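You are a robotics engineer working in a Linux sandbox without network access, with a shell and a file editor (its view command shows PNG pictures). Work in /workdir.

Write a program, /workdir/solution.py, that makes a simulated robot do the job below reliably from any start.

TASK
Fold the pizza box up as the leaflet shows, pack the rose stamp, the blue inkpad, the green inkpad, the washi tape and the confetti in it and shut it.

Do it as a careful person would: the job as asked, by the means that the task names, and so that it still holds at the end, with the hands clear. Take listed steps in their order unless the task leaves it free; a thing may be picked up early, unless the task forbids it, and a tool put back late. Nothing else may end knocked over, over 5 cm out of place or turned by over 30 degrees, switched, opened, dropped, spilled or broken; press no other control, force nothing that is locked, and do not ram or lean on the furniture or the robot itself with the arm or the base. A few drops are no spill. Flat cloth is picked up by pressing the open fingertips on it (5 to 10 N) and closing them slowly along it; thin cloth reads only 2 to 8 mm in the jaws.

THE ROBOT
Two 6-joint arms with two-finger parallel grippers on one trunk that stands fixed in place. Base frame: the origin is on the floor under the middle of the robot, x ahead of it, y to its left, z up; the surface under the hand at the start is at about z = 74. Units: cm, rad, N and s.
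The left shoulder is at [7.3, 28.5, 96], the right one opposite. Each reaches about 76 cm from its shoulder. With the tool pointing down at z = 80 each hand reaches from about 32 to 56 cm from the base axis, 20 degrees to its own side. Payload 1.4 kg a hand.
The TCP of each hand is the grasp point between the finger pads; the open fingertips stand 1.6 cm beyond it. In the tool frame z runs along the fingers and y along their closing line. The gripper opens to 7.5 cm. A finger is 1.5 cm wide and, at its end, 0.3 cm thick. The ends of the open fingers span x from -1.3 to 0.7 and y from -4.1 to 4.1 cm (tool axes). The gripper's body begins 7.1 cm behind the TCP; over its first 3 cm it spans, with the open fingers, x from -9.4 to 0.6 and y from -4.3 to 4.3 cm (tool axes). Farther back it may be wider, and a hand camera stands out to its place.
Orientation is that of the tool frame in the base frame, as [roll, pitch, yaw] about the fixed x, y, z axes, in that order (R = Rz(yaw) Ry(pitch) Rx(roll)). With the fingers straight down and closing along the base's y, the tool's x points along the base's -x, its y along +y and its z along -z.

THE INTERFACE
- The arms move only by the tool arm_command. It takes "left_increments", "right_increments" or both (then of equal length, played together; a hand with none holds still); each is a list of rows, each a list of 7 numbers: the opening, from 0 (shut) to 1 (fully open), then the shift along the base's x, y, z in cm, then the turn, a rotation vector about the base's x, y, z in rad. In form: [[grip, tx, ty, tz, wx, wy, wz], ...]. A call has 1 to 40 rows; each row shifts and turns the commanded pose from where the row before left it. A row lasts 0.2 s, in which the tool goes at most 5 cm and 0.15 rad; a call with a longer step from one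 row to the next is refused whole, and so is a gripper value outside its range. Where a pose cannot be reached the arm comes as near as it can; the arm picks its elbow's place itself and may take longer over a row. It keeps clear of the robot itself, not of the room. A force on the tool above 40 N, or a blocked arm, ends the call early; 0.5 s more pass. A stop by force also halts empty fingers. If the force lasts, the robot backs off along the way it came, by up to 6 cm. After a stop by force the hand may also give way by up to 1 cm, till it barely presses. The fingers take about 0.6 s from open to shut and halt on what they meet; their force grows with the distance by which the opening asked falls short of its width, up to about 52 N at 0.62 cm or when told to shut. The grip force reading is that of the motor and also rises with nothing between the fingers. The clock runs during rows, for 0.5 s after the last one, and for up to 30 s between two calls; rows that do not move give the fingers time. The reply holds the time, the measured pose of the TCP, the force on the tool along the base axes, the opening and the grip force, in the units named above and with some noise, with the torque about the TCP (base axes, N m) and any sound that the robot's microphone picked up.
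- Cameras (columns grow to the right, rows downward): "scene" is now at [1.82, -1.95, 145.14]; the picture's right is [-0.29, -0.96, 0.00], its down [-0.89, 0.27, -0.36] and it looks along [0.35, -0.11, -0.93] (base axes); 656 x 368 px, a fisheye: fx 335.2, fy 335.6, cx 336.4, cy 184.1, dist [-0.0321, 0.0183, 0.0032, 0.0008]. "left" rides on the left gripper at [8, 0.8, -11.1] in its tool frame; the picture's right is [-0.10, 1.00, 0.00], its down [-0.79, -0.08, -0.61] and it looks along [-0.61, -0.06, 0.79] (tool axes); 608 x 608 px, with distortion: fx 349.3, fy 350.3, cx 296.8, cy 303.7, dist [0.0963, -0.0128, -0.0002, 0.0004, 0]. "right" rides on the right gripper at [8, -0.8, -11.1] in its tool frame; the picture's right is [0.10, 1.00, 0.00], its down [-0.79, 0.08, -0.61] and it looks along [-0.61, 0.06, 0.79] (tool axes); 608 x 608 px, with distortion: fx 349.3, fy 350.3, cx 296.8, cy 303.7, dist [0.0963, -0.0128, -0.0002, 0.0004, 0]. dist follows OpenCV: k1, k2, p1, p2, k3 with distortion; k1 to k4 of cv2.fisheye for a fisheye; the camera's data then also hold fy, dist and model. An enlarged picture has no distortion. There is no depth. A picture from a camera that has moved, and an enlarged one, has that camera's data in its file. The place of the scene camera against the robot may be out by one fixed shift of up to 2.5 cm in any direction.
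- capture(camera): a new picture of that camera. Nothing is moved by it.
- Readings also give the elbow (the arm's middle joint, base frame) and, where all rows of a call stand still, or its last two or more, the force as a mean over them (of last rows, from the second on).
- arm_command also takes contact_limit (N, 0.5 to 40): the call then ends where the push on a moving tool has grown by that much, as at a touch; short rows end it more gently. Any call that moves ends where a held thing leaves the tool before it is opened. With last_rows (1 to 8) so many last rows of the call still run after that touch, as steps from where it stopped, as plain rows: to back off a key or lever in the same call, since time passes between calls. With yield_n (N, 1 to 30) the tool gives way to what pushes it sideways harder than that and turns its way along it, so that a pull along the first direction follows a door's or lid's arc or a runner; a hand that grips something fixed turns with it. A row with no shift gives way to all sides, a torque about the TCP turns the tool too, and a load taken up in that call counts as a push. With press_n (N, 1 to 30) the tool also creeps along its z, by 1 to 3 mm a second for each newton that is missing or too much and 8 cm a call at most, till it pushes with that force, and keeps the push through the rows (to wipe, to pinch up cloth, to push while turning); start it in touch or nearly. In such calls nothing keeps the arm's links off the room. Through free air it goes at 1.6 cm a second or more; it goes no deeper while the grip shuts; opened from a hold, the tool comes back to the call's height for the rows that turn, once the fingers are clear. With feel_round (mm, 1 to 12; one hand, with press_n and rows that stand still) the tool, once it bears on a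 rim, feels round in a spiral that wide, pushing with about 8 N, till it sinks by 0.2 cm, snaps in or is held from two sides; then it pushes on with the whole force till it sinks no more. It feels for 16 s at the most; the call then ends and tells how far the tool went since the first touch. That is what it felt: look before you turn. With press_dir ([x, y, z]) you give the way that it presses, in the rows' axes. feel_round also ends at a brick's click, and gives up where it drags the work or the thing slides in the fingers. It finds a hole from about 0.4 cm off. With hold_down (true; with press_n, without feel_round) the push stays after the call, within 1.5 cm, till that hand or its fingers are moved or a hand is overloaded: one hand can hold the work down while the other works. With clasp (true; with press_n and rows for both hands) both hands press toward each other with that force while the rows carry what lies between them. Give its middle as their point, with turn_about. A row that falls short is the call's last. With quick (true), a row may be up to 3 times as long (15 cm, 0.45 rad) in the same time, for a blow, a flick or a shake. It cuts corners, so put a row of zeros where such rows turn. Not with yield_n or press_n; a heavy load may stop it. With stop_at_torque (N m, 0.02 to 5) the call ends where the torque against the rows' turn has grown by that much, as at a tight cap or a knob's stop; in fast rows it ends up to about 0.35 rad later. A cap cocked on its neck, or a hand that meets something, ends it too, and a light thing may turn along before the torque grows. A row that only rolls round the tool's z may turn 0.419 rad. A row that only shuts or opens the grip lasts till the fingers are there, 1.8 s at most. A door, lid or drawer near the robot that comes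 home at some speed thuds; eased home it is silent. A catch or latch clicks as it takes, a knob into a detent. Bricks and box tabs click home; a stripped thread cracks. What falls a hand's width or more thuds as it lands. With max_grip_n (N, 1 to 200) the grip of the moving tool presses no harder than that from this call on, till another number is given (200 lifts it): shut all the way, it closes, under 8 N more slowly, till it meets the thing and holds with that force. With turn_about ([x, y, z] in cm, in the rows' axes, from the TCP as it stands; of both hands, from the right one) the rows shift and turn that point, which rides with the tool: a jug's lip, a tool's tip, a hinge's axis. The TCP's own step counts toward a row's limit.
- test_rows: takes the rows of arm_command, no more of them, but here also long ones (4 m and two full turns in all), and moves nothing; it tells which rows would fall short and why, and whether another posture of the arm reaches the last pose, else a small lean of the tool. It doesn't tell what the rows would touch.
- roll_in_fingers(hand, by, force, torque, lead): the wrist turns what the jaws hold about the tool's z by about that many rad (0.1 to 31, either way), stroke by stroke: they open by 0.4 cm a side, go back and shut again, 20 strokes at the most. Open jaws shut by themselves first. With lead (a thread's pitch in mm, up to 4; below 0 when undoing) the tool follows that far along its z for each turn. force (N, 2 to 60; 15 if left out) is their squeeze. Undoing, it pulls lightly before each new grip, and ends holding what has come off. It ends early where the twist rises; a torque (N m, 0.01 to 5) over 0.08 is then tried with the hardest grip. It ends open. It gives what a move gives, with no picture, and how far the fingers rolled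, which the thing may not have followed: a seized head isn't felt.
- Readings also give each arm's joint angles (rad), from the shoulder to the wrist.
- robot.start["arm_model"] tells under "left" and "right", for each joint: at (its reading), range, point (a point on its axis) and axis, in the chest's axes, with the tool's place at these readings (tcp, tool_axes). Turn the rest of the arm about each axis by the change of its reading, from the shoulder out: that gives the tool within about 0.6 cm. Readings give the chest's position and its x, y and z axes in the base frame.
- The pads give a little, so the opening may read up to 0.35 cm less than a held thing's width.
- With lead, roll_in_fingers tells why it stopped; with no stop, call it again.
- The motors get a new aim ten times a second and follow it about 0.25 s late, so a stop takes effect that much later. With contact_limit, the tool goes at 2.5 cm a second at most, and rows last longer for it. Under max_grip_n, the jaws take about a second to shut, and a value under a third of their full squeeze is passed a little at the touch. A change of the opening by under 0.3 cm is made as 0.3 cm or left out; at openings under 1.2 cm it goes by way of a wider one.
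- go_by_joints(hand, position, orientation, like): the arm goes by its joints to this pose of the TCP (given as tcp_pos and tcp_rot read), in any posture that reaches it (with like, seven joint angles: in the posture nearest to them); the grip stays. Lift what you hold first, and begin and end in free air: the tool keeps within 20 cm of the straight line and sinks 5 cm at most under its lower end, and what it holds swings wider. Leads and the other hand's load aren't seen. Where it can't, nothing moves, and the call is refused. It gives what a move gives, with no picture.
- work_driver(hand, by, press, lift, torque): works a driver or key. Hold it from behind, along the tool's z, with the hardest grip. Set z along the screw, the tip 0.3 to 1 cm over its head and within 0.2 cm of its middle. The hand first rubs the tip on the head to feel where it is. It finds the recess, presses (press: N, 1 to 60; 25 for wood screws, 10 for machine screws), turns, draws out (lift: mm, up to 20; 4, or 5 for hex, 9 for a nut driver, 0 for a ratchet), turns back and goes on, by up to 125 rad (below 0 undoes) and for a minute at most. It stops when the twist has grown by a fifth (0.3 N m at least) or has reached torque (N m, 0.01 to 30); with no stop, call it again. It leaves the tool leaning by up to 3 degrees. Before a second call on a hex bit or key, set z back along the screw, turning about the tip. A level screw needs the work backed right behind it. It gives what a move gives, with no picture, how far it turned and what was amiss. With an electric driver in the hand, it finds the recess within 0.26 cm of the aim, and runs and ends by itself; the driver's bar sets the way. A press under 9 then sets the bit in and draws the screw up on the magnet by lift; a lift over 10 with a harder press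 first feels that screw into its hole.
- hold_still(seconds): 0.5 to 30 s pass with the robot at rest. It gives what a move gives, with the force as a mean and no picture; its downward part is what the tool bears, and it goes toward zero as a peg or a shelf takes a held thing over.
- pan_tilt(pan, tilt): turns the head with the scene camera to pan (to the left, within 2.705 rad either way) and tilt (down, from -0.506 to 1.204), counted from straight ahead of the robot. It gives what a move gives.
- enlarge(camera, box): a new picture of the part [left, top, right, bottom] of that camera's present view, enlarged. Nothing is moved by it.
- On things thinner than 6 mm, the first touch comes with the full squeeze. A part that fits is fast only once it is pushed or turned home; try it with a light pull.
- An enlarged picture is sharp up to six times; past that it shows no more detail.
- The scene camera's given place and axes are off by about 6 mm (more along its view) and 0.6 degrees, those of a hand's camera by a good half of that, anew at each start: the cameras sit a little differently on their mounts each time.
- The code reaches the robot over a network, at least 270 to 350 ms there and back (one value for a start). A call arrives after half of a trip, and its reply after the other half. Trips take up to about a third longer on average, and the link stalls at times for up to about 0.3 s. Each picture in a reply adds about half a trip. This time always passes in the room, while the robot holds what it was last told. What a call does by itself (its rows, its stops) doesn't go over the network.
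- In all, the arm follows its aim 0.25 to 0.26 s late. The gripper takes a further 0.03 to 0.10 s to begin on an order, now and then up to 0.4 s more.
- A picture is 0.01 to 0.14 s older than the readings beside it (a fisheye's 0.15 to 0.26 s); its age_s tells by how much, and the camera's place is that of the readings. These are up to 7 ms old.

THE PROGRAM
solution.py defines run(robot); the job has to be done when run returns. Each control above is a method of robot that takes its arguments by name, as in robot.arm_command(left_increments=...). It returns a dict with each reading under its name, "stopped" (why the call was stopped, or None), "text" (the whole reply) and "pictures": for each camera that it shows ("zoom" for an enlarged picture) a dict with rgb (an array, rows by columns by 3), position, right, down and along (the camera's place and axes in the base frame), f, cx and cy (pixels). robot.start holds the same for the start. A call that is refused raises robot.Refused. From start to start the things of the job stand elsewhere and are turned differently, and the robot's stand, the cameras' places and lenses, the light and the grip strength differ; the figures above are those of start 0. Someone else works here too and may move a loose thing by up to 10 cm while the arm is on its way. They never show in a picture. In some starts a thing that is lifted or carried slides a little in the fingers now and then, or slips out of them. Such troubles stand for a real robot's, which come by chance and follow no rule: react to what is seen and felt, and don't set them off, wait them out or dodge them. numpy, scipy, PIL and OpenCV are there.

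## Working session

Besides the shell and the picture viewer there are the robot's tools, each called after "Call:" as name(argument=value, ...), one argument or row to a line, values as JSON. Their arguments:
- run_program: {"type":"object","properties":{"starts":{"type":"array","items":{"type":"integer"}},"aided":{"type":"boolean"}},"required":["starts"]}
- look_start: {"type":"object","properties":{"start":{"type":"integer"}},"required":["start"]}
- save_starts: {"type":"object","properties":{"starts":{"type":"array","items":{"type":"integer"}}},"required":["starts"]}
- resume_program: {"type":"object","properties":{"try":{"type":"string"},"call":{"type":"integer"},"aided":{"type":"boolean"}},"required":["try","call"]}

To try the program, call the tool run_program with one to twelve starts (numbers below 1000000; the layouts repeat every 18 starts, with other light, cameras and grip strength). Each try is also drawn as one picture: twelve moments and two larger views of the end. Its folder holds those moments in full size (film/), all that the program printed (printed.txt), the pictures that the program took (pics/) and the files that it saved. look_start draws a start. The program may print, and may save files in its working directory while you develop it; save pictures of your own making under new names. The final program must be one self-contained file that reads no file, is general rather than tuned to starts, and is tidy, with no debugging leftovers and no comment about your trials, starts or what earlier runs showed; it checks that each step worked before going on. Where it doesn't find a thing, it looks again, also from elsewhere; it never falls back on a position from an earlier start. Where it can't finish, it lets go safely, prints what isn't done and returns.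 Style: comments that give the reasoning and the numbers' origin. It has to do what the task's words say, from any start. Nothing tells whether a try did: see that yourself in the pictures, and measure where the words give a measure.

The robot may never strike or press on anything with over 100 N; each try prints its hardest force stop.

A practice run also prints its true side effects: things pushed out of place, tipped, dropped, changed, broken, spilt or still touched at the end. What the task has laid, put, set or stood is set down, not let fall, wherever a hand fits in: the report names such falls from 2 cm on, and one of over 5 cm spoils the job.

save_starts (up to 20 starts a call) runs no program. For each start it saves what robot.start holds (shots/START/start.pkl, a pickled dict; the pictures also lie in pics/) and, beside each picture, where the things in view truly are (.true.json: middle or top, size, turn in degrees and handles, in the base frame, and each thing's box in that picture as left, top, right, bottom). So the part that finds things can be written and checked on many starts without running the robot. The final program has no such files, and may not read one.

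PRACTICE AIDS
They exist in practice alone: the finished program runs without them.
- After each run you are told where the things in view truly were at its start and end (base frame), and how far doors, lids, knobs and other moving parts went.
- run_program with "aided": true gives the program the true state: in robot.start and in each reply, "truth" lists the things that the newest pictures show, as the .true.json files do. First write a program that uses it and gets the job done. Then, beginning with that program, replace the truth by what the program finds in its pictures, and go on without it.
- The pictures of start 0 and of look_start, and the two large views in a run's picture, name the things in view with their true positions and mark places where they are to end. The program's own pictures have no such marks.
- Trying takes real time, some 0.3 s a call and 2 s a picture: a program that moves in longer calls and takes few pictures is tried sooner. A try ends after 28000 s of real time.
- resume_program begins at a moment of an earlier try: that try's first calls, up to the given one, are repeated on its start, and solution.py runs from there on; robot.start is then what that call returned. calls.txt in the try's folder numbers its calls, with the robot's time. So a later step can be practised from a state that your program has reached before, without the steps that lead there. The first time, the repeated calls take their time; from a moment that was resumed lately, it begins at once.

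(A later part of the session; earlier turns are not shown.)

```bash
cd /workdir && cat src/i_tray.py src/k_goods.py
```

```text
# ---------------------------------------------------------------- ears and front wall

def swept(poses):
    """Points on a hand in all these poses."""
    return np.vstack([hand_points(*pose[:3]) for pose in poses])


class Folder(Creaser):
    """Turns the ears in and rolls the front wall over them. One hand pins the light box down meanwhile."""

    def pin(self, hand, spots, headings, force, avoid):
        """Press the shut fingers on one of these spots (u, v) of the flat card. The hand leans
        toward one of these headings (degrees from +u), clear of the points that the other will sweep."""
        def pose(spot, heading, lean, roll):
            away = turn((self.belief.place[2] + math.radians(heading)) * UP)[:, 0]
            R = axes(-cos(lean) * UP - sin(lean) * away, turn(math.radians(roll) * UP) @ away)
            return Pose(in_box(self.belief.place, *spot, CARD + 0.4 * sin(lean)), R, 0.0, -force * UP)

        options = [(spot, heading, lean, roll) for lean in (25, 33, 41) for spot in spots for heading in headings
                   for roll in (90, -90, 45, -45, 0)]
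        card = self.belief.shape().points()
        avoid = np.vstack([avoid, card[card[:, 2] > TABLE + 2]])
        option = self.choose(hand, options, lambda o: [pose(*o), raised(pose(*o), 7)], avoid, enough=0.22)
        self.note("pin", option, LAST_EASE[0])
        self.hover(hand, lambda: raised(pose(*option), 7))
        self.land(hand, pose(*option))
        return pose(*option)

    def turn_ear(self, name, top):
        """Pinch an ear from above and roll the wrist, which folds it nearly flat onto its side wall."""
        su, sv = (-1 if name[-1] == "L" else 1), (-1 if name[-2] == "F" else 1)
        start = max(self.belief.angle(name), 0)

        def pose(angle, side, gap=0.0, ahead=0.0):
            def run(angle):
                return turn(self.belief.place[2] * UP) @ (-su * sin(angle), sv * cos(angle), 0)

            # 1.4 cm of the fingers hold it; their slanted side needs more room at the crease.
            tip = in_box(self.belief.place, su * 8.13, sv * 6.78, 3.7) + (4.3 + 0.3 * side) * run(angle)
            return Pose(tip, axes(-UP, side * run(angle + ahead)), gap)

        def strokes(side, ahead):
            return [pose(start, side, 6, ahead)] + [pose(angle, side) for angle in np.linspace(start + ahead, top, 6)]

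        # Where the wrist's range is short, the jaws come down already turned a little.
        side, ahead = self.choose("left", [(s, a) for a in (0, 12, 24) for s in (-1, 1)], lambda o: strokes(*o))
        self.note("ear", name, side, ahead, LAST_EASE[0])
        spots = [(0, -15)] if sv > 0 else [(-6 * su, -16.5), (-3 * su, -16.5)]
        headings = (-90, -110, -70) if sv > 0 else (-73, -55, -90) if su < 0 else (-143, -160, -125)
        way = strokes(side, ahead)
        pinned = self.pin("right", spots, headings, 12, swept(way + [raised(way[0], 6), raised(pose(90, side, 3.5), 7)]))
        self.hover("left", lambda: raised(pose(start, side, 6, ahead), 6))
        start = max(self.belief.angle(name), 0)
        self.move("left", raised(pose(start, side, 6, ahead), 3), pose(start, side, 6, ahead), step=2)
        self.move("left", pose(start + ahead, side), hold=2)
        self.belief.expect(name, start, 10)
        self.note("pinch ear", self.posture["left"].gap, self.pose("left").tip - pose(start + ahead, side).tip)
        if not 0.07 < self.grip("left", 0, 40) < 0.7:
            raise Trouble("the jaws missed the ear")
        self.note("pinched ear", self.posture["left"].gap)
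        self.belief.expect(name, 90, 15)
        self.move("left", *[pose(angle, side)._replace(moment=su * sv * (10 + angle / 8) * UP)
                            for angle in np.linspace(start + ahead + 10, top, 9)], hold=1)
        self.note("rolled")
        self.move("left", *[pose(angle, side) for angle in np.linspace(top - 10, 90, 4)])
        self.move("left", pose(90, side, 3.5), hold=2)
        self.move("left", raised(pose(90, side, 3.5), 7))
        self.belief.expect(name, 89, 6)
        self.belief.loosen(0.5, 2)
        self.park("left")
        self.take_off("right", pinned)

    def fold_ear(self, name):
        for tries in range(5):
            if self.belief.angle(name) > 78:
                return
            try:
                self.settle()
                self.turn_ear(name, 168 + min(tries, 2))
            except Trouble as trouble:
                self.recover(trouble)
            self.inspect()
        raise GiveUp(f"the {name} doesn't stay in")

    @staticmethod
    def on_front(wall, roll, far):
        """In the front's section: a point this far along the outer face of the inner wall, when the
        front wall is up by one angle and the two creases of its top have rolled by another."""
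        return along_panels((5.17, wall), (0.58, roll / 2), (far, roll / 2), off=-CARD / 2)

    def front_style(self, strokes):
        """The right hand's lean for some strokes at the front, and the points that it sweeps in them."""
        style = self.choose("right", [(1, lean) for lean in (0, 10, 20, 28, 35)],
                            lambda style: strokes(Section(self.belief.place, "front", *style)), enough=0.2)
        self.note("front", style, LAST_EASE[0])
        return style, swept(strokes(Section(self.belief.place, "front", *style)))

    def lift_front(self):
        """Raise the 11 cm long front. It is too wide to be spanned, so one finger pushes against
        its cut edge and lifts that by friction. A first short lift leaves the edge off the table,
        where the pad takes a better hold."""
        def at_edge(cut, wall, roll, depth, tilt, push):
            x, z = self.on_front(wall, roll, 5.09) - depth * ray(max(90 + tilt, wall + roll))
            return cut.jaws(tilt, 3, outer=(x, max(z, 0.05)), on_outer=(push, 0))

        def on_table(x, push):
            return cut.jaws(-8, 3, outer=(x, 0.05), on_outer=(push, -3))

        def engage():
            self.move("right", on_table(-12, 0), on_table(-10.84, 7), step=0.7, hold=1)
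            off = cut.fingers(self.pose("right"), 3)[1][0] + 10.84
            self.note("edge", off)
            if abs(off) > 1.3:
                raise Trouble("the finger didn't catch the front's edge")
            cut.origin += off * cut.plane[0]

        def strokes(cut):
            return [at_edge(cut, *stage) for stage in (
                (1, 4, 0, -8, 4), (8, 18, 0.2, -6, 4), (20, 26, 0.2, -8, 3), (40, 28, 0.6, -18, 1.5),
                (60, 28, 0.9, -28, 1.5), (78, 28, 1.0, -35, 1.5))]

        style, sweep = self.front_style(strokes)
        pinned = self.pin("left", [(-2.5, 0.8), (-2.5, -0.5)], (90, 105, 75), 20, sweep)
        self.hover("right", lambda: Section(self.belief.place, "front", *style).jaws(-8, 3, outer=(-12.3, 6)))
        cut = Section(self.belief.place, "front", *style)
        self.land("right", cut.jaws(-8, 3, outer=(-12.3, 0), on_outer=(0, -4)))
        engage()
        self.move("right", *[at_edge(cut, *stage) for stage in ((1, 2, 0, -8, 4), (5, 8, 0, -6, 4), (1, 2, 0, -8, 3))], step=0.6)
        self.move("right", cut.jaws(-8, 3, outer=(-12.3, 0.5)), step=1.5)
        engage()
        self.belief.expect("front", 30, 14)
        self.belief.expect("top", 5, 6)
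        self.move("right", *strokes(cut), step=1)
        self.note("front up")
        self.move("right", at_edge(cut, 50, 22, 0.7, -30, 0), at_edge(cut, 30, 10, 0.5, -35, 0), cut.jaws(-40, 3, outer=(-13, 8)))
        self.belief.loosen(0.5, 2)
        self.park("right")
        self.take_off("left", pinned)

    def wrench(self, cut, wall, roll, stand_off=0.0):
        """The upper finger pushes the inner wall on, 1 cm from its edge, while the lower one backs the
        front wall. With the upper one standing off, the lower one pushes that wall itself.
        The hand lies no flatter than 30 degrees, or it would meet the table."""
        push = np.interp(wall + roll, (50, 100, 130), (0, 1, 3)) * face(wall + roll) * (stand_off == 0)
        upper = self.on_front(wall, roll, 4.1) - stand_off * face(wall + roll)
        behind = 0.1 if stand_off else np.interp(roll, (125, 150), (0.7, 0.3))
        lower = along_panels((np.interp(roll, (75, 100, 150), (3.8, 3.6, 2.0)), wall), off=-behind)
        x, z = upper - lower
        tilt = -min(math.degrees(math.atan2(z, x)), 60)
        across = face(90 + tilt)
        upper = upper - 0.3 * across * max(0, across @ face(wall + roll))
        return cut.jaws(tilt, np.clip(across @ (upper - lower), 1, WIDE), inner=upper, on_inner=push)

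    FRONT_WAY = ((26, 0), (40, 10), (55, 15), (70, 18), (85, 22), (86, 55), (86, 75), (86, 100), (86, 125), (87, 150))

    def hold_side(self, avoid):
        """The left hand holds the near side wall upright and presses it on the table. That steadies
        the box, and gives the front wall something to stop against."""
        def strokes(cut, depth):
            return [self.astride(cut, 90, 0, CARD, depth, shut=True)]

        styles = [(1, lean, shift, tilt) for lean in (12, 24, 33) for shift in (2, 3.2) for tilt in (-12,)]
        cut, depth, _ = self.take_edge("sideL", strokes, styles, avoid)
        upright, = strokes(cut, depth)
        self.move("left", upright, hold=2)
        self.belief.expect("sideL", 90, 3)
        self.see("left")
        self.move("left", upright._replace(force=-12 * UP), hold=1)
        return cut, 0, depth

    def roll_front(self, press):
        """Stand the front wall up, roll the inner wall over the ears and lock it in the bottom."""
        belief = self.belief

        def strokes(cut):
            return [self.wrench(cut, *stage) for stage in self.FRONT_WAY[1::2]] + [cut.jaws(6, 2, inner=(0.7, 1.4), on_inner=(-5, 0))]

        def cut():
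            return Section(belief.place, "front", *style)

        def state():
            return belief.angle("front"), np.clip(belief.angle("top") + belief.angle("inner"), 0, 150)

        def ready():
            pose = self.wrench(cut(), *state(), stand_off=1.0)
            return pose._replace(tip=pose.tip - 4 * pose.R[:, 2])

        style, sweep = self.front_style(strokes)
        held = self.hold_side(sweep)
        self.hover("right", ready)
        wall, roll = state()
        way = [(max(w, wall), max(r, roll)) for w, r in self.FRONT_WAY if r > roll or w > wall]
        if roll > 45:  # pressed on now, the inner wall would drag the ears along and come down on them
            way = [(w, roll, 1.0) for w in (65, 80, 93) if w > wall] + [(w, r) for w, r in way if r > roll]
        for name, angle in (("front", 62), ("top", 50), ("inner", 50)):
            belief.expect(name, angle, 18)
        self.move("right", *[self.wrench(cut(), *stage) for stage in [(wall, roll, 1.0)] + way], step=1.1)
        for more in range(4):
            self.lock_front(cut(), press + more)
            if "click" in self.heard:
                break
            self.move("right", *[self.wrench(cut(), *stage) for stage in self.FRONT_WAY[-3:]], step=1.1)
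        # The jaws leave wide open, or a wall that springs back would wedge in them and be dragged along.
        self.move("right", self.saddle(cut(), 0), *[cut().jaws(-45, 5.5, inner=p) for p in ((0.5, 7.5), (-5, 9))], step=2.5)
        self.release(*held)

    def lock_front(self, cut, press):
        """Squeeze the inner wall upright, let its tabs sink into their slots and press them home."""
        log = lambda what: self.note(what, self.posture["right"].gap, cut.fingers(self.pose("right"), self.posture["right"].gap), self.reply["right_contact_force"], self.heard)  # DEV
        # The tabs have to be scraped along the bottom, which takes a hard squeeze low down.
        log("rolled")  # DEV
        self.move("right", cut.span((2.3, 1.4), (-0.3, 1.4), on_inner=(-2, -press)), step=1, hold=2, squeeze=45)
        log("low")  # DEV
        self.move("right", cut.jaws(2, 0.74, inner=(0.66, 1.4), shut=True), hold=5)
        log("shut")  # DEV
        if not 0.55 < self.posture["right"].gap < 0.95:  # the double wall is 0.74 cm thick
            raise Trouble("the inner wall doesn't go down")
        # The squeeze holds the tabs up, and let go at once they would skid out over the slots' rim.
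        # So the inner finger goes on leaning on the wall, and strokes it downward, as the jaws open.
        finger, _ = cut.fingers(self.pose("right"), 0.72)
        leaning = cut.jaws(3, 1.4, inner=finger, on_inner=(-4.5, -5))
        self.move("right", leaning._replace(gap=0), hold=1)
        self.move("right", leaning, hold=5)
        log("leaning")  # DEV
        self.move("right", cut.jaws(7, 1.4, inner=finger, on_inner=(-8, -9), on_outer=(3, 0)), step=0.3, hold=2)
        log("stroked")  # DEV
        self.move("right", cut.jaws(2, 1.4, inner=finger), cut.jaws(2, 2.4, inner=finger + (0.8, -0.3)), cut.jaws(-10, 2.4, inner=(1.4, 4.2)),
                  raised(self.saddle(cut, 0), 0.7), step=1.5, squeeze=40)
        log("off")  # DEV
        for force in (4, 7, 10):
            if self.heard.count("click") < 2:
                self.move("right", self.saddle(cut, force), step=0.5, hold=2)
                log(f"press {force}")  # DEV
        self.move("right", self.saddle(cut, 0), raised(self.saddle(cut, 0), 0.7), step=1)

    @staticmethod
    def saddle(cut, force):
        """The tilted, slightly open jaws sit on the front wall's top like a V and press it down."""
        return cut.jaws(-40, 2.2, inner=(1.1, 4.8), on_inner=(0, -force))

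    LOCKED = {"front": 89.5, "top": 84, "inner": 96, "earFL": 89.5, "earFR": 89.5, "sideL": 89, "sideR": 89}

    def fold_front(self):
        """Work on the front till the tabs have clicked and the wall is seen to stand by itself."""
        belief = self.belief
        for tries in range(10):
            self.note("front is", belief.angles[1:4], self.heard)
            try:
                if belief.angle("front") < 72:
                    self.heard = ""
                    self.settle()
                if belief.angle("front") < 22:
                    self.lift_front()
                else:
                    self.roll_front(4 + min(tries, 5))
            except Trouble as trouble:
                self.recover(trouble)
            if "click" in self.heard:
                for name, angle in self.LOCKED.items():
                    belief.expect(name, angle, 2)
            self.inspect()
            if belief.angle("front") >= 72 and "click" in self.heard:  # unlocked, it springs back to under 60
                return belief.fix(self.LOCKED)
            if belief.angle("front") >= 84:  # the inner wall stands on its tabs, short of the slots
                belief.expect("top", 72, 2)
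                belief.expect("inner", 104, 2)
        raise GiveUp("the front wall doesn't lock")


# ---------------------------------------------------------------- the goods

# Sizes in cm: width, height, how far down from the top its colour reaches, and the hole of a ring.
# Its colour is a direction from white (degrees, give or take) and a range of distances in the plane
# of log(red / green) and log(blue / green), with the table's colour taken as grey.
Good = namedtuple("Good", "name square width height coloured hole hue give strength")
GOODS = (
    Good("rose stamp", True, 4.0, 2.0, 2.0, 0.0, -59, 19, (0.1, 0.4)),
    Good("blue inkpad", True, 3.2, 1.9, 1.0, 0.0, 122, 26, (0.12, 2.0)),
    Good("green inkpad", True, 3.2, 1.9, 1.0, 0.0, -150, 22, (0.15, 2.0)),
    Good("washi tape", False, 4.2, 1.8, 1.8, 2.7, 17, 15, (0.18, 0.72)),
    Good("confetti", False, 3.6, 2.0, 0.8, 0.0, -83, 16, (0.3, 1.2)),
)
WHITE = 0.08

# Where one of the goods stands: the middle of its underside, and its turn (rad).
Sighting = namedtuple("Sighting", "foot yaw score")


def footprint(good, yaw=0.0, width=None):
    """Points round one of the goods, from its middle."""
    angles = np.arange(24) * math.pi / 12
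    ring = np.c_[np.cos(angles), np.sin(angles), np.zeros(24)]
    if good.square:
        ring /= np.abs(ring).max(1, keepdims=True)
    return ring @ turn(yaw * UP).T * (width or good.width) / 2


def good_points(good, sighting):
    """Points on the top and round the waist of one of the goods."""
    ring = sighting.foot + footprint(good, sighting.yaw)
    top = np.vstack([ring, (ring[::3] + sighting.foot) / 2, sighting.foot]) + good.height * UP
    return np.vstack([top, ring + good.height / 2 * UP])


def likeness(good, tone):
    """From 0 to 1, how much these colours, as shares of the table's, are that of one of the goods."""
    red, green, blue = np.moveaxis(np.log(tone + 0.02), -1, 0)
    tint = (red - green - WHITE + 1j * (blue - green)) * np.exp(-1j * math.radians(good.hue))
    low, high = good.strength
    margins = ((good.give - np.abs(np.angle(tint, deg=True))) / 6, (np.abs(tint) - low) / 0.05, (high - np.abs(tint)) / 0.08)
    return np.clip(0.5 + np.minimum.reduce(margins), 0, 1)


def find_good(good, view, table, shape, middle, reach, cell):
    """Look for one of the goods within some reach of a point on the level on which it may stand.

    The picture is laid flat on the level of its top. The best place is where its outline, with the
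    sides that this camera sees, holds most of its colour and has least of it round about."""
    steps = np.arange(-reach - 4, reach + 4.01, cell)
    top = np.asarray(middle) + good.height * UP
    grid = top + corners(steps, steps, (0,))
    pixels = view.project(grid).reshape(len(steps), -1, 2)
    open_to_view = (shape.hits(view.p, grid).min(1) > -0.3) & (table.lookup(table.inside, grid) > 1)
    shown = view.shows(pixels) & open_to_view.reshape(len(steps), -1)
    flat = cv2.remap(cv2.GaussianBlur(view.rgb, (0, 0), 0.8), pixels.astype(np.float32), None, cv2.INTER_LINEAR)
    like = (likeness(good, flat / table.colour(view)) * shown).astype(np.float32)
    half = int(4 / cell)

    def stencil(points):
        rays = points - view.p
        level = (view.p + rays * (top[2] - view.p[2]) / rays[:, 2:] - top)[:, 1::-1] / cell + half
        hull = cv2.convexHull(np.round(8 * level + 3.5).astype(np.int32))
        return cv2.resize(cv2.fillConvexPoly(np.zeros((16 * half + 8,) * 2, np.float32), hull, 1), (2 * half + 1,) * 2,
                          interpolation=cv2.INTER_AREA)

    def prism(yaw, width):
        ring = top + footprint(good, yaw, width)
        return stencil(np.vstack([ring, ring - good.coloured * UP]))

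    def mean_in(mask):
        """What is hidden counts for nothing, but a glimpse can't stand for the whole."""
        seen = cv2.filter2D(shown.astype(np.float32), -1, mask, borderType=cv2.BORDER_CONSTANT)
        return cv2.filter2D(like, -1, mask, borderType=cv2.BORDER_CONSTANT) / np.maximum(seen, 0.7 * mask.sum())

    best = Sighting(None, 0.0, -np.inf)
    for yaw in np.radians(np.arange(0, 90, 30 * cell)) if good.square else [0.0]:
        body = prism(yaw, good.width) - (stencil(top + footprint(good, 0, good.hole)) if good.hole else 0)
        score = (mean_in(body) - mean_in(prism(yaw, good.width + 1.4) - body))[half:-half, half:-half]
        row, column = np.unravel_index(score.argmax(), score.shape)
        if score.max() > best.score:
            best = Sighting(middle + np.array([steps[half + row], steps[half + column], 0]), yaw, float(score.max()))
    return best


class Packer(Closer):
    """Sets the goods down in the box, side by side."""

    # For each of the goods: its place (u, v), and whether the jaws close along u there. So laid out
    # they are 1 cm or more apart and from the wings and flap, and each has room for the fingers.
    BERTHS = dict(zip(GOODS, ((-0.3, 3.0, True), (-4.9, 2.5, False), (-4.9, -2.3, False), (0.6, -2.4, True), (4.8, 1.2, False))))
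    CARRY = 6.8  # the walls are 5.2 cm high
    FOUND = 0.3  # the goods score 0.5 to 0.95, the pink shirt and all else under 0.25

    def __init__(self, robot):
        super().__init__(robot)
        self.stock = {}

    def in_frame(self, points):
        """The u and v of these points."""
        return ((points - in_box(self.belief.place, 0, 0)) @ turn(self.belief.place[2] * UP))[..., :2]

    def is_inside(self, points, margin=0.0):
        """Whether all these points lie over the box's bottom, so far from its side walls and front."""
        u, v = self.in_frame(np.atleast_2d(points)).T
        return (np.abs(u) < 8.05 - margin).all() and (v > margin - 6.4).all() and (v < 7).all()

    def on_floor(self, point):
        """The point under another on the box's bottom, on the tray or on the table."""
        on_tray = self.table.lookup(self.table.free, [point])[0] < -1
        return np.array([*point[:2], TABLE + (CARD if self.is_inside(point) else TRAY_FLOOR if on_tray else 0)])

    def sight(self, good, view, near, reach):
        """Find one of the goods roughly, then to a millimetre; None if it isn't there."""
        shape = self.belief.shape()
        rough = find_good(good, view, self.table, shape, self.on_floor(near), reach, CELL)
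        found = find_good(good, view, self.table, shape, self.on_floor(rough.foot), 1.2, 0.1)
        return found if found.score > self.FOUND else None

    def take_stock(self):
        """Look from the head for all the goods, and then more closely."""
        self.inspect()
        view, middle = self.overview(), np.array([45.0, 0, TABLE])
        rough = {good: find_good(good, view, self.table, self.belief.shape(), middle, 42, CELL) for good in GOODS}
        rough = {good: found.foot for good, found in rough.items() if found.score > self.FOUND - 0.1}
        view = self.close_up(np.vstack([foot + corners((-8, 8), (-8, 8), (0,)) for foot in [middle, *rough.values()]]))
        self.belief.camera(view, "scene", self.posture)
        self.stock = {good: found for good, foot in rough.items() if (found := self.sight(good, view, foot, 1))}
        self.note("stock", *[(good.name[:5], found.foot[:2], found.score) for good, found in self.stock.items()])

    def seek(self, good):
        """The box may hide a thing from the head, so the hands look round it and into it."""
        for hand, roll in (("right", 0), ("left", 0), ("right", 70), ("left", -70), ("right", -70), ("left", 70)):
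            self.look_round(hand, roll)
            view = self.picture(hand)
            self.belief.camera(view, hand, self.posture)
            found = self.sight(good, view, in_box(self.belief.place, 0, 0), 30)
            self.park(hand)
            if found:
                self.stock[good] = found
                return
        raise Trouble(f"the {good.name} is not to be seen")

    def is_packed(self, good, margin):
        found = self.stock.get(good)
        return found is not None and self.is_inside(found.foot + footprint(good, found.yaw), margin)

    @staticmethod
    def beside(foot, heading, lean, gap, height=0.4):
        """The fingers' ends are on both sides of a thing, so far over its foot. The camera's side
        points to a heading (rad), and the hand leans that way."""
        camera = turn(heading * UP)[:, 0]
        tip = foot + (height + 0.6 * abs(sin(lean))) * UP - 0.6 * sin(lean) * camera
        return Pose(tip, axes(-cos(lean) * UP - sin(lean) * camera, camera), gap)

    def plan(self, good):
        """The hand and its lean, its heading at the pick, and its place (u, v) and heading in the box."""
        place, found = self.belief.place, self.stock[good]
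        others = np.vstack([NOTHING] + [good_points(*entry) for entry in self.stock.items() if entry[0] != good])
        card = self.belief.shape().points()
        near = np.vstack([others, card[card[:, 2] > TABLE + 1.5]])
        self.clutter = self.table.points[self.table.points[:, 2] > TABLE + 3]

        def ease(hand, foot, heading, lean, slack):
            pose = self.beside(foot, heading, lean, good.width + slack)
            return min(self.ease(hand, [pose, raised(pose, self.CARRY)]), clearance(*pose[:3], near) / 5)

        @lru_cache(maxsize=None)
        def pick(hand, lean):
            headings = found.yaw + np.radians(np.arange(0, 360, 90 if good.square else 30))
            return max((ease(hand, found.foot, heading, lean, 2), heading) for heading in headings)

        def free(spot):
            ring = in_box(place, *spot) + footprint(good, place[2], good.width + 1)
            polygon = ring[:, :2].astype(np.float32)
            return self.is_inside(ring, 0.5) and all(cv2.pointPolygonTest(polygon, tuple(p), False) < 0 for p in others[:, :2])

        *berth, along_u = self.BERTHS[good]
        spots = sorted(berth + corners(*[np.arange(-15, 16) * 0.7] * 2, (0,))[:, :2], key=lambda s: np.linalg.norm(s - berth))
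        ways = ((90, -90), (0, 180))[::1 if along_u else -1]
        hands = ("right", "left") if self.belief.angle("lid") < 22 else ("right",)  # the left can't cross a raised lid
        options = [(hand, lean, spot, math.radians(heading)) for headings in ways for spot in list(filter(free, spots))[:20] or [berth]
                   for lean in (0, -12, 12, -24, 24, -32, 32) for hand in hands for heading in headings]
        hand, lean, spot, heading = first_good(options, lambda o: min(
            pick(*o[:2])[0] / 2, ease(o[0], in_box(place, *o[2], CARD), place[2] + o[3], o[1], 0.8)), 0.04)
        self.clutter = np.vstack([self.clutter, others])
        self.note("plan", good.name, hand, lean, spot, math.degrees(heading), pick(hand, lean), LAST_EASE[0])
        return hand, lean, pick(hand, lean)[1], spot, heading

    def pick_up(self, good, hand, lean, heading):
        """Look at one of the goods from just above, feel for the level on which it stands, and lift it."""
        def pose(found, gap, height):
            spin = (found.yaw - heading + math.pi / 4) % (math.pi / 2) - math.pi / 4 if good.square else 0
            return self.beside(found.foot, heading + spin, lean, gap, height)

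        def sight():
            view.p, view.R = camera
            self.belief.camera(view, hand, postures)
            found = self.sight(good, view, self.stock[good].foot, 4)
            if found is None or np.linalg.norm(found.foot - self.stock[good].foot) > 3:
                raise Trouble(f"the {good.name} is no longer where it was")
            self.note("sight", found.foot - self.stock[good].foot, math.degrees(found.yaw), found.score)
            return found

        wide = good.width + 2
        self.travel(hand, pose(self.stock[good], WIDE, 6), squeeze=40)
        self.trim(hand)
        view = self.picture(hand)
        camera, postures = (view.p, view.R), dict(self.posture)
        found = sight()
        self.move(hand, pose(found, wide, 3.4), step=2)
        self.land(hand, pose(found, wide, 0)._replace(force=-4 * UP))
        self.move(hand, pose(found, wide, 0.5))
        found = sight()  # the same picture tells more now that its height is known
        self.move(hand, pose(found, wide, 0.4), hold=1)
        gap = self.grip(hand, 0, 15, hold=6)
        self.note("grip", gap)
        if gap < 1.5:
            raise Trouble(f"the jaws missed the {good.name}")
        self.carrying = True
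        self.move(hand, pose(found, 0, 1.4), pose(found, 0, 0.4 + self.CARRY), step=2)

    def put_down(self, good, hand, lean, spot, heading):
        """Carry the thing over the walls, lower it till the bottom bears it and only then let go."""
        def pose(gap, height):
            return self.beside(in_box(self.belief.place, *spot, CARD), self.belief.place[2] + heading, lean, gap, height)

        self.hover(hand, lambda: pose(0, 0.4 + self.CARRY), squeeze=15)
        width = self.posture[hand].gap
        if width < 1.5:
            raise Trouble(f"the {good.name} has slipped out")
        self.move(hand, pose(0, 1.6), step=1.5)
        self.move(hand, pose(0, 0.4)._replace(force=-2 * UP), step=0.4, hold=1)
        off = self.pose(hand).tip - pose(0, 0.4).tip
        self.note("down", off, width)
        if off[2] > 1.2:
            raise Trouble(f"the {good.name} has come down on something")
        self.carrying = False
        self.move(hand, pose(0, 0.3 + off[2]))
        self.move(hand, pose(width + 0.9, 0.3 + off[2]), hold=4)
        self.move(hand, pose(width + 0.9, 0.4 + self.CARRY), step=2)
        self.belief.loosen(0.3, 1)

    def pack(self):
        """Pack the goods in their order, looking each time at where they all are."""
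        self.map_table()
        tries = dict.fromkeys(GOODS, 0)
        while True:
            self.take_stock()
            # One that lies in the way of a wing or the flap is moved, but that isn't worth many tries.
            good = next((good for good in GOODS if not self.is_packed(good, 0.5 if tries[good] < 3 else -0.5)), None)
            if good is None:
                self.clutter = self.table.points
                return
            tries[good] += 1
            if tries[good] > 8:
                raise GiveUp(f"the {good.name} can't be packed")
            try:
                self.settle(*self.NEAR_GOODS)
                if good not in self.stock:
                    self.seek(good)
                hand, lean, heading, *berth = self.plan(good)
                self.pick_up(good, hand, lean, heading)
                self.put_down(good, hand, lean, *berth)
            except Trouble as trouble:
                self.carrying = False
                self.recover(trouble)
```

```bash
cd /workdir && cat src/b_box.py src/d_belief.py
```

```text
# ---------------------------------------------------------------- the blank

# The blank, in its own frame: u across (right side at +u), v from the front wall toward the lid,
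# origin under the middle of the bottom. Each panel: parent, a point on its crease, the crease's
# axis (a positive angle folds it up and in) and its outline as it lies flat.
CARD = 0.16
RIM_STEP = 0.5  # between the points by which an outline is compared with a picture


def _both(half):
    return half + [(-u, v) for u, v in reversed(half)]


def _panels():
    panels = {
        "bottom": (None, None, None, _both([(8.13, -7.06), (8.13, 7.06)])),
        "front": ("bottom", (0, -7.06), (-1, 0), _both([(8.2, -12.3), (8.2, -7.06)])),
        "top": ("front", (0, -12.23), (-1, 0), _both([(7.9, -12.81), (7.9, -12.23)])),
        "inner": ("top", (0, -12.81), (-1, 0), _both(
            [(2.7, -17.9), (2.95, -18.17), (6.05, -18.17), (6.3, -17.9), (7.6, -17.9), (7.88, -12.81)])),
        "back": ("bottom", (0, 7.06), (1, 0), _both([(8.15, 7.06), (8.15, 12.3)])),
        "lid": ("back", (0, 12.2), (1, 0), _both([(7.78, 12.2), (7.78, 25.5)])),
        "flap": ("lid", (0, 25.4), (1, 0), _both([(7.3, 25.4), (6.1, 29.95)])),
    }
    for s, name in ((-1, "L"), (1, "R")):
        def mirrored(points):
            return [(s * u, v) for u, v in points][::s]
        panels["side" + name] = ("bottom", (s * 8.13, 0), (0, -s), mirrored(
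            [(8.13, -6.88), (13.3, -6.88), (13.3, 6.88), (8.13, 6.88)]))
        ear = [(8.4, 6.78), (13.15, 6.78), (13.15, 10.75), (12.15, 12.75), (8.4, 12.75)]
        panels["earB" + name] = ("side" + name, (0, 6.78), (1, 0), mirrored(ear))
        panels["earF" + name] = ("side" + name, (0, -6.78), (-1, 0), mirrored([(u, -v) for u, v in ear[::-1]]))
        panels["wing" + name] = ("lid", (s * 7.66, 0), (0, -s), mirrored(
            [(7.66, 12.85), (8.55, 13.0), (9.45, 13.55), (10.35, 14.5), (11.25, 15.85), (12.15, 17.6),
             (12.15, 23.3), (7.66, 25.0)]))
    return panels


PANELS = _panels()
NAMES = list(PANELS)
INDEX = {name: k for k, name in enumerate(NAMES)}
OUTLINES = [np.array(PANELS[name][3], np.float32) for name in NAMES]


def _carried():
    """CARRIED[k, j]: panel k turns with the crease of panel j."""
    carried = np.zeros((len(NAMES), len(NAMES)))
    for k, name in enumerate(NAMES[1:], 1):
        carried[k] = carried[INDEX[PANELS[name][0]]]
        carried[k, k] = 1
    return carried


def _sides(outline):
    """Each side of an anticlockwise outline: its start, its run and its outward direction."""
    run = np.roll(outline, -1, 0) - outline
    return outline, run, unit(run[:, ::-1] * (1, -1))


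def _rim():
    """Points along all outlines: panel, place, outward direction, and whether the edge is a cut one."""
    rim = []
    for k, name in enumerate(NAMES):
        kin = [OUTLINES[INDEX[n]] for n in NAMES if PANELS[n][0] == name or n == PANELS[name][0]]
        for start, run, out in zip(*_sides(OUTLINES[k])):
            count = int(np.linalg.norm(run) / RIM_STEP)
            for point in start + run * (np.arange(count)[:, None] + 0.5) / max(count, 1):
                cut = all(cv2.pointPolygonTest(o, tuple(point + 0.1 * out), False) < 0 for o in kin)
                rim.append((k, [*point, CARD / 2], [*out, 0.0], cut))
    return [np.array(column) for column in zip(*rim)]


CARRIED = _carried()
HULLS = [_sides(cv2.convexHull(outline)[:, 0]) for outline in OUTLINES]
RIM_PANEL, RIM_POINT, RIM_OUT, RIM_CUT = _rim()
PIVOTS = np.array([[*(PANELS[name][1] or (0, 0)), CARD / 2] for name in NAMES])
CREASES = np.array([[*(PANELS[name][2] or (0, 0)), 0.0] for name in NAMES])


class Shape:
    """The blank at a place (x, y, yaw in rad) with its creases at given angles (degrees, as NAMES).

    R[k] and t[k] take the flat points of panel k to the base frame."""

    def __init__(self, place, angles):
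        self.R, self.t = np.empty((len(NAMES), 3, 3)), np.empty((len(NAMES), 3))
        self.R[0], self.t[0] = turn(place[2] * UP), (place[0], place[1], TABLE)
        for k, name in enumerate(NAMES[1:], 1):
            parent = INDEX[PANELS[name][0]]
            fold = turn(math.radians(angles[k]) * CREASES[k])
            self.R[k] = self.R[parent] @ fold
            self.t[k] = self.R[parent] @ (PIVOTS[k] - fold @ PIVOTS[k]) + self.t[parent]

    def outline(self, k):
        return np.c_[OUTLINES[k], np.full(len(OUTLINES[k]), CARD / 2)] @ self.R[k].T + self.t[k]

    def rim(self):
        """The rim's points, with their outward directions and their panels' normals."""
        R = self.R[RIM_PANEL]
        return (np.einsum("nij,nj->ni", R, RIM_POINT) + self.t[RIM_PANEL],
                np.einsum("nij,nj->ni", R, RIM_OUT), R[:, :, 2])

    def points(self):
        """Points all over the card: the rim, and the rim drawn in toward each panel's middle."""
        rim = self.rim()[0]
        middles = np.array([self.outline(k).mean(0) for k in range(len(NAMES))])[RIM_PANEL]
        return np.vstack([rim[::2], ((rim + middles) / 2)[::4]])

    def hits(self, eye, points):
        """For each line of sight and panel, how far behind the point it meets that panel (inf: nowhere)."""
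        rays = points - eye
        length = np.linalg.norm(rays, axis=1)
        behind = np.full((len(points), len(NAMES)), np.inf)
        for k, (start, _, out) in enumerate(HULLS):
            origin, local = (eye - self.t[k]) @ self.R[k], rays @ self.R[k]
            share = (CARD / 2 - origin[2]) / np.where(np.abs(local[:, 2]) < 1e-6, 1e-6, local[:, 2])
            spot = origin[:2] + share[:, None] * local[:, :2]
            inside = (share > 0) & (spot @ out.T <= dots(start, out)).all(1)
            behind[inside, k] = ((share - 1) * length)[inside]
        return behind


# ---------------------------------------------------------------- what is where

class Belief:
    """The box's place and angles, and the errors of the arms and cameras, as one Kalman filter.

    The readings are degrees off, and differently so in each posture. But a picture of the box
    tells where the hand is against the box, which is what a fold needs. So each joint gets an
    error of five terms (constant, linear, square, sag, and one that holds only near the posture
    of the last picture), and each picture corrects these along with the box."""

    MIDDLE = np.array([0.0, 0.8, 1.3, 0.8, 1.57, 0.0])  # a usual working posture
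    SAG = np.radians([0.03, 0.03, 0.03, 0.6, 0.6, 0.6])  # rad a N m
    LOCAL = np.radians([0.25, 0.2, 0.3, 0.4, 0.4, 0.4])
    PLACE, SCENE = np.arange(3), np.arange(3, 9)
    JOINTS = {"left": np.arange(9, 39).reshape(6, 5), "right": np.arange(45, 75).reshape(6, 5)}
    MOUNT = {"left": np.arange(39, 45), "right": np.arange(75, 81)}

    def __init__(self, chains):
        self.chains = chains
        self.x = np.zeros(81)
        spread = np.zeros(81)
        spread[self.SCENE] = [1.5] * 3 + [0.012] * 3  # the stated errors of the cameras
        for hand in HANDS:
            spread[self.JOINTS[hand]] = np.c_[np.full(6, 0.04), np.full(6, 0.02), np.full(6, 0.005), self.SAG, self.LOCAL]
            spread[self.MOUNT[hand]] = [0.3] * 3 + [0.007] * 3
            self.x[self.JOINTS[hand][:, 3]] = self.SAG
        self.P = np.diag(spread**2)
        self.put_box((40, 15, 0))  # a mere seed; the box is searched for all over the table
        self.last_posture = {hand: self.MIDDLE for hand in HANDS}
        self.angles, self.doubt = np.zeros(len(NAMES)), np.full(len(NAMES), 0.3)
        self.fixed = np.zeros(len(NAMES), bool)
        self.score = 0.0  # of the last fit to a picture

    @property
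    def place(self):
        return self.x[self.PLACE]

    def shape(self):
        return Shape(self.place, self.angles)

    def memory(self):
        return [part.copy() for part in (self.x, self.P, self.angles, self.doubt)]

    def recall(self, memory):
        self.x, self.P, self.angles, self.doubt = (part.copy() for part in memory)

    def angle(self, name):
        return self.angles[INDEX[name]]

    def expect(self, name, angle, doubt):
        self.angles[INDEX[name]], self.doubt[INDEX[name]] = angle, doubt

    def fix(self, angles):
        """These creases are locked at these angles from now on."""
        for name, angle in angles.items():
            self.expect(name, angle, 0.3)
            self.fixed[INDEX[name]] = True

    def relax(self, doubt, folded=3):
        """No loose crease that has been folded so far is known to better than this; they creep."""
        self.doubt = np.where((self.angles > folded) & ~self.fixed, np.maximum(self.doubt, doubt), self.doubt)

    def loosen(self, shift, degrees):
        """The box may have slid and turned by about so much."""
        self.P[self.PLACE, self.PLACE] += np.array([shift, shift, math.radians(degrees)]) ** 2

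    def terms(self, hand, q):
        off = q - self.MIDDLE
        near = math.exp(-np.sum((q - self.last_posture[hand]) ** 2 * (4, 4, 2, 0.5, 0.5, 0.1)))
        return np.c_[np.ones(6), off, off**2, self.chains[hand].weight(q), np.full(6, near)]

    def joint_error(self, hand, q):
        return dots(self.terms(hand, q), self.x[self.JOINTS[hand]])

    def arm(self, hand, q):
        """Chain.forward for where the arm truly is when it reads q."""
        return self.chains[hand].forward(q + self.joint_error(hand, q))

    def put_box(self, place):
        """Forget where the box was; it is now about here."""
        self.x[self.PLACE] = place
        self.P[self.PLACE] = self.P[:, self.PLACE] = 0
        self.loosen(1.5, 4)

    def take_in(self, H, surprise, noise):
        """The Kalman step for a measurement that depends on the state by H."""
        gain = self.P @ H.T @ np.linalg.inv(H @ self.P @ H.T + noise**2 * np.eye(len(H)))
        self.x += gain @ surprise
        self.P -= gain @ H @ self.P

    def arrive(self, hand, q):
        """The arm is in a new posture, so the local part of its error has partly faded."""
        near, local = self.terms(hand, q)[0, 4], self.JOINTS[hand][:, 4]
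        self.x[local] *= near
        self.P[local] *= near
        self.P[:, local] *= near
        self.P[local, local] += (1.05 - near**2) * self.LOCAL**2
        self.last_posture[hand] = q

    def touch(self, hand, q, point, height):
        """This point of a hand is known to lie at this height."""
        _, _, points, dirs = self.arm(hand, q)
        self.arrive(hand, q)
        H = np.zeros((1, len(self.x)))
        H[0, self.JOINTS[hand]] = np.cross(dirs, point - points)[:, 2:] * self.terms(hand, q)
        self.take_in(H, [height - point[2]], 0.08)

    def see_fingers(self, view, hand, posture):
        """Find how a hand's camera truly sits from where the open fingers' ends show. False if they don't."""
        tip, R, _, _ = self.chains[hand].forward(posture.q)
        ends = tip + corners((0.5,), (-posture.gap / 2 - 0.22, posture.gap / 2 + 0.22), (0,)) @ R.T
        mount = self.MOUNT[hand]

        def pixels(error):
            return view.project(view.p + (ends - view.p - R @ error[:3]) @ turn(R @ error[3:]))

        guess = pixels(self.x[mount])
        found = [finger_end(view, pixel) for pixel in guess]
        if any(pixel is None for pixel in found) or np.abs(found - guess).max() > 25:
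            return False
        H = np.zeros((4, len(self.x)))
        H[:, mount] = np.column_stack([(pixels(self.x[mount] + 1e-3 * e) - guess).ravel() * 1e3 for e in np.eye(6)])
        self.take_in(H, (found - guess).ravel(), 1.0)
        return True

    def camera(self, view, camera, postures):
        """Put a view's camera where it is believed to be and mark what the robot hides in it.

        Returns a function that places the camera for any state, and the matrix by which errors
        of the state show as a shift and turn of the box in this picture."""
        middle = np.array([*self.place[:2], TABLE])
        H = np.zeros((6, len(self.x)))
        H[[0, 1, 5], self.PLACE] = 1
        if camera == "scene":
            mount, p0, R0, frame = self.SCENE, view.p, view.R, np.eye(3)

            def put(x):
                view.p, view.R = p0 + x[mount[:3]], turn(x[mount[3:]]) @ R0
        else:
            q, chain, joints, mount = postures[camera].q, self.chains[camera], self.JOINTS[camera], self.MOUNT[camera]
            self.arrive(camera, q)
            terms = self.terms(camera, q)
            tip, frame, points, dirs = chain.forward(q)
            p0, R0 = frame.T @ (view.p - tip), frame.T @ view.R
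            H[:, joints] = -np.vstack([np.cross(dirs, middle - points).T, dirs.T])[:, :, None] * terms

            def put(x):
                tip, R, _, _ = chain.forward(q + dots(terms, x[joints]))
                view.p, view.R = tip + R @ (p0 + x[mount[:3]]), R @ turn(x[mount[3:]]) @ R0
        put(self.x)
        H[:3, mount[:3]] = -frame
        H[:, mount[3:]] = -np.vstack([np.cross(frame.T, middle - view.p).T, frame])

        for hand, posture in postures.items():
            tip, R, points, _ = self.arm(hand, posture.q)
            parts = hand_parts(posture.gap)
            for part in parts[:3] if hand == camera else parts:
                view.hide(tip + part @ R.T, 8)
            if hand != camera:
                ball = corners(*[(-3.2, 3.2)] * 3)
                for a, b in zip(points[1:5], points[2:]):
                    view.hide(np.vstack([a + ball, b + ball]), 4)
        return put, H

    def see(self, view, camera, postures, share=0.55):
        """Fit the box to a picture and take that in; not so, and False, unless this share of its edges is found."""
        put, H = self.camera(view, camera, postures)
        edges = Edges(view)
        S = H @ self.P @ H.T
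        spread = self.P @ H.T @ np.linalg.inv(S)  # the likeliest change of state for a shift and turn
        prior = np.diag(np.r_[np.zeros(6), self.doubt**-2])
        prior[:6, :6] = np.linalg.inv(S)

        def overlay(z):
            x = self.x + spread @ z[:6]
            put(x)
            return match_shape(Shape(x[self.PLACE], self.angles + z[6:]), view, edges)

        def settle(z, reaches):
            """Gauss-Newton steps in which edges farther off than the reach (cm) count less and less."""
            for reach in reaches:
                m = overlay(z)
                # Neighbouring points share their errors, so each counts as if good to 2 mm only.
                w = m.weight / (1 + (m.offset**2 + m.unlike**2) / reach**2) ** 2 / max(0.2, reach) ** 2
                told = m.slopes.T @ (w[:, None] * m.slopes)
                z = z + np.linalg.solve(told + prior, m.slopes.T @ (w * m.offset) - prior @ z)
            m = overlay(z)
            weight, found = shared_weights(m), np.exp(-(m.offset**2 + m.unlike**2) / 0.17**2)
            return weight @ (found - 0.35) - z @ prior @ z / 2, z, told, weight @ found, weight.sum()

        def best_of(fits):
            return max(fits, key=lambda fit: fit[0])

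        coarse, fine = (1.5, 1.0, 0.7, 0.5, 0.35), (0.3, 0.2, 0.15, 0.12)
        zero = np.zeros(len(prior))
        best = best_of([settle(zero, coarse + fine), settle(zero, (0.5,) + fine)])
        variances, ways = np.linalg.eigh(S[:3, :3])
        if variances[-1] > 4 and best[3] < 0.75 * best[4]:
            # The box may lie beyond the reach, as at a hand's first look; so it is tried at many places.
            shifts = corners((0,), *[(-1.4, -0.7, 0, 0.7, 1.4)] * 2) / np.sqrt(variances) @ ways.T @ S[:3]
            other = best_of([settle(np.r_[shift, zero[6:]], coarse) for shift in shifts])
            best = best_of([best, settle(other[1], fine)])
        for k in np.argsort(-self.doubt)[:np.sum(self.doubt > 4.5)]:
            # A crease that may be far from its expected angle is tried at many, 8 degrees apart.
            count = int(2.5 * self.doubt[k] / 8)
            starts = np.tile(best[1], (2 * count + 1, 1))
            starts[:, 6 + k] = 8 * np.arange(-count, count + 1)
            other = best_of([settle(z, (0.5, 0.3)) for z in starts if -6 < self.angles[k] + z[6 + k] < 185])
            best = best_of([best, settle(other[1], fine)])
        self.score, z, told, found, expected = best
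        self.fit = found, expected  # DEV
        if found < 15 or found < share * expected:
            put(self.x)
            return False
        after = np.linalg.inv(told + prior)
        self.x += spread @ z[:6]
        self.P -= spread @ (S - after[:6, :6]) @ spread.T
        self.angles = self.angles + z[6:]
        self.doubt = np.sqrt(np.diag(after)[6:])
        put(self.x)
        return True
```

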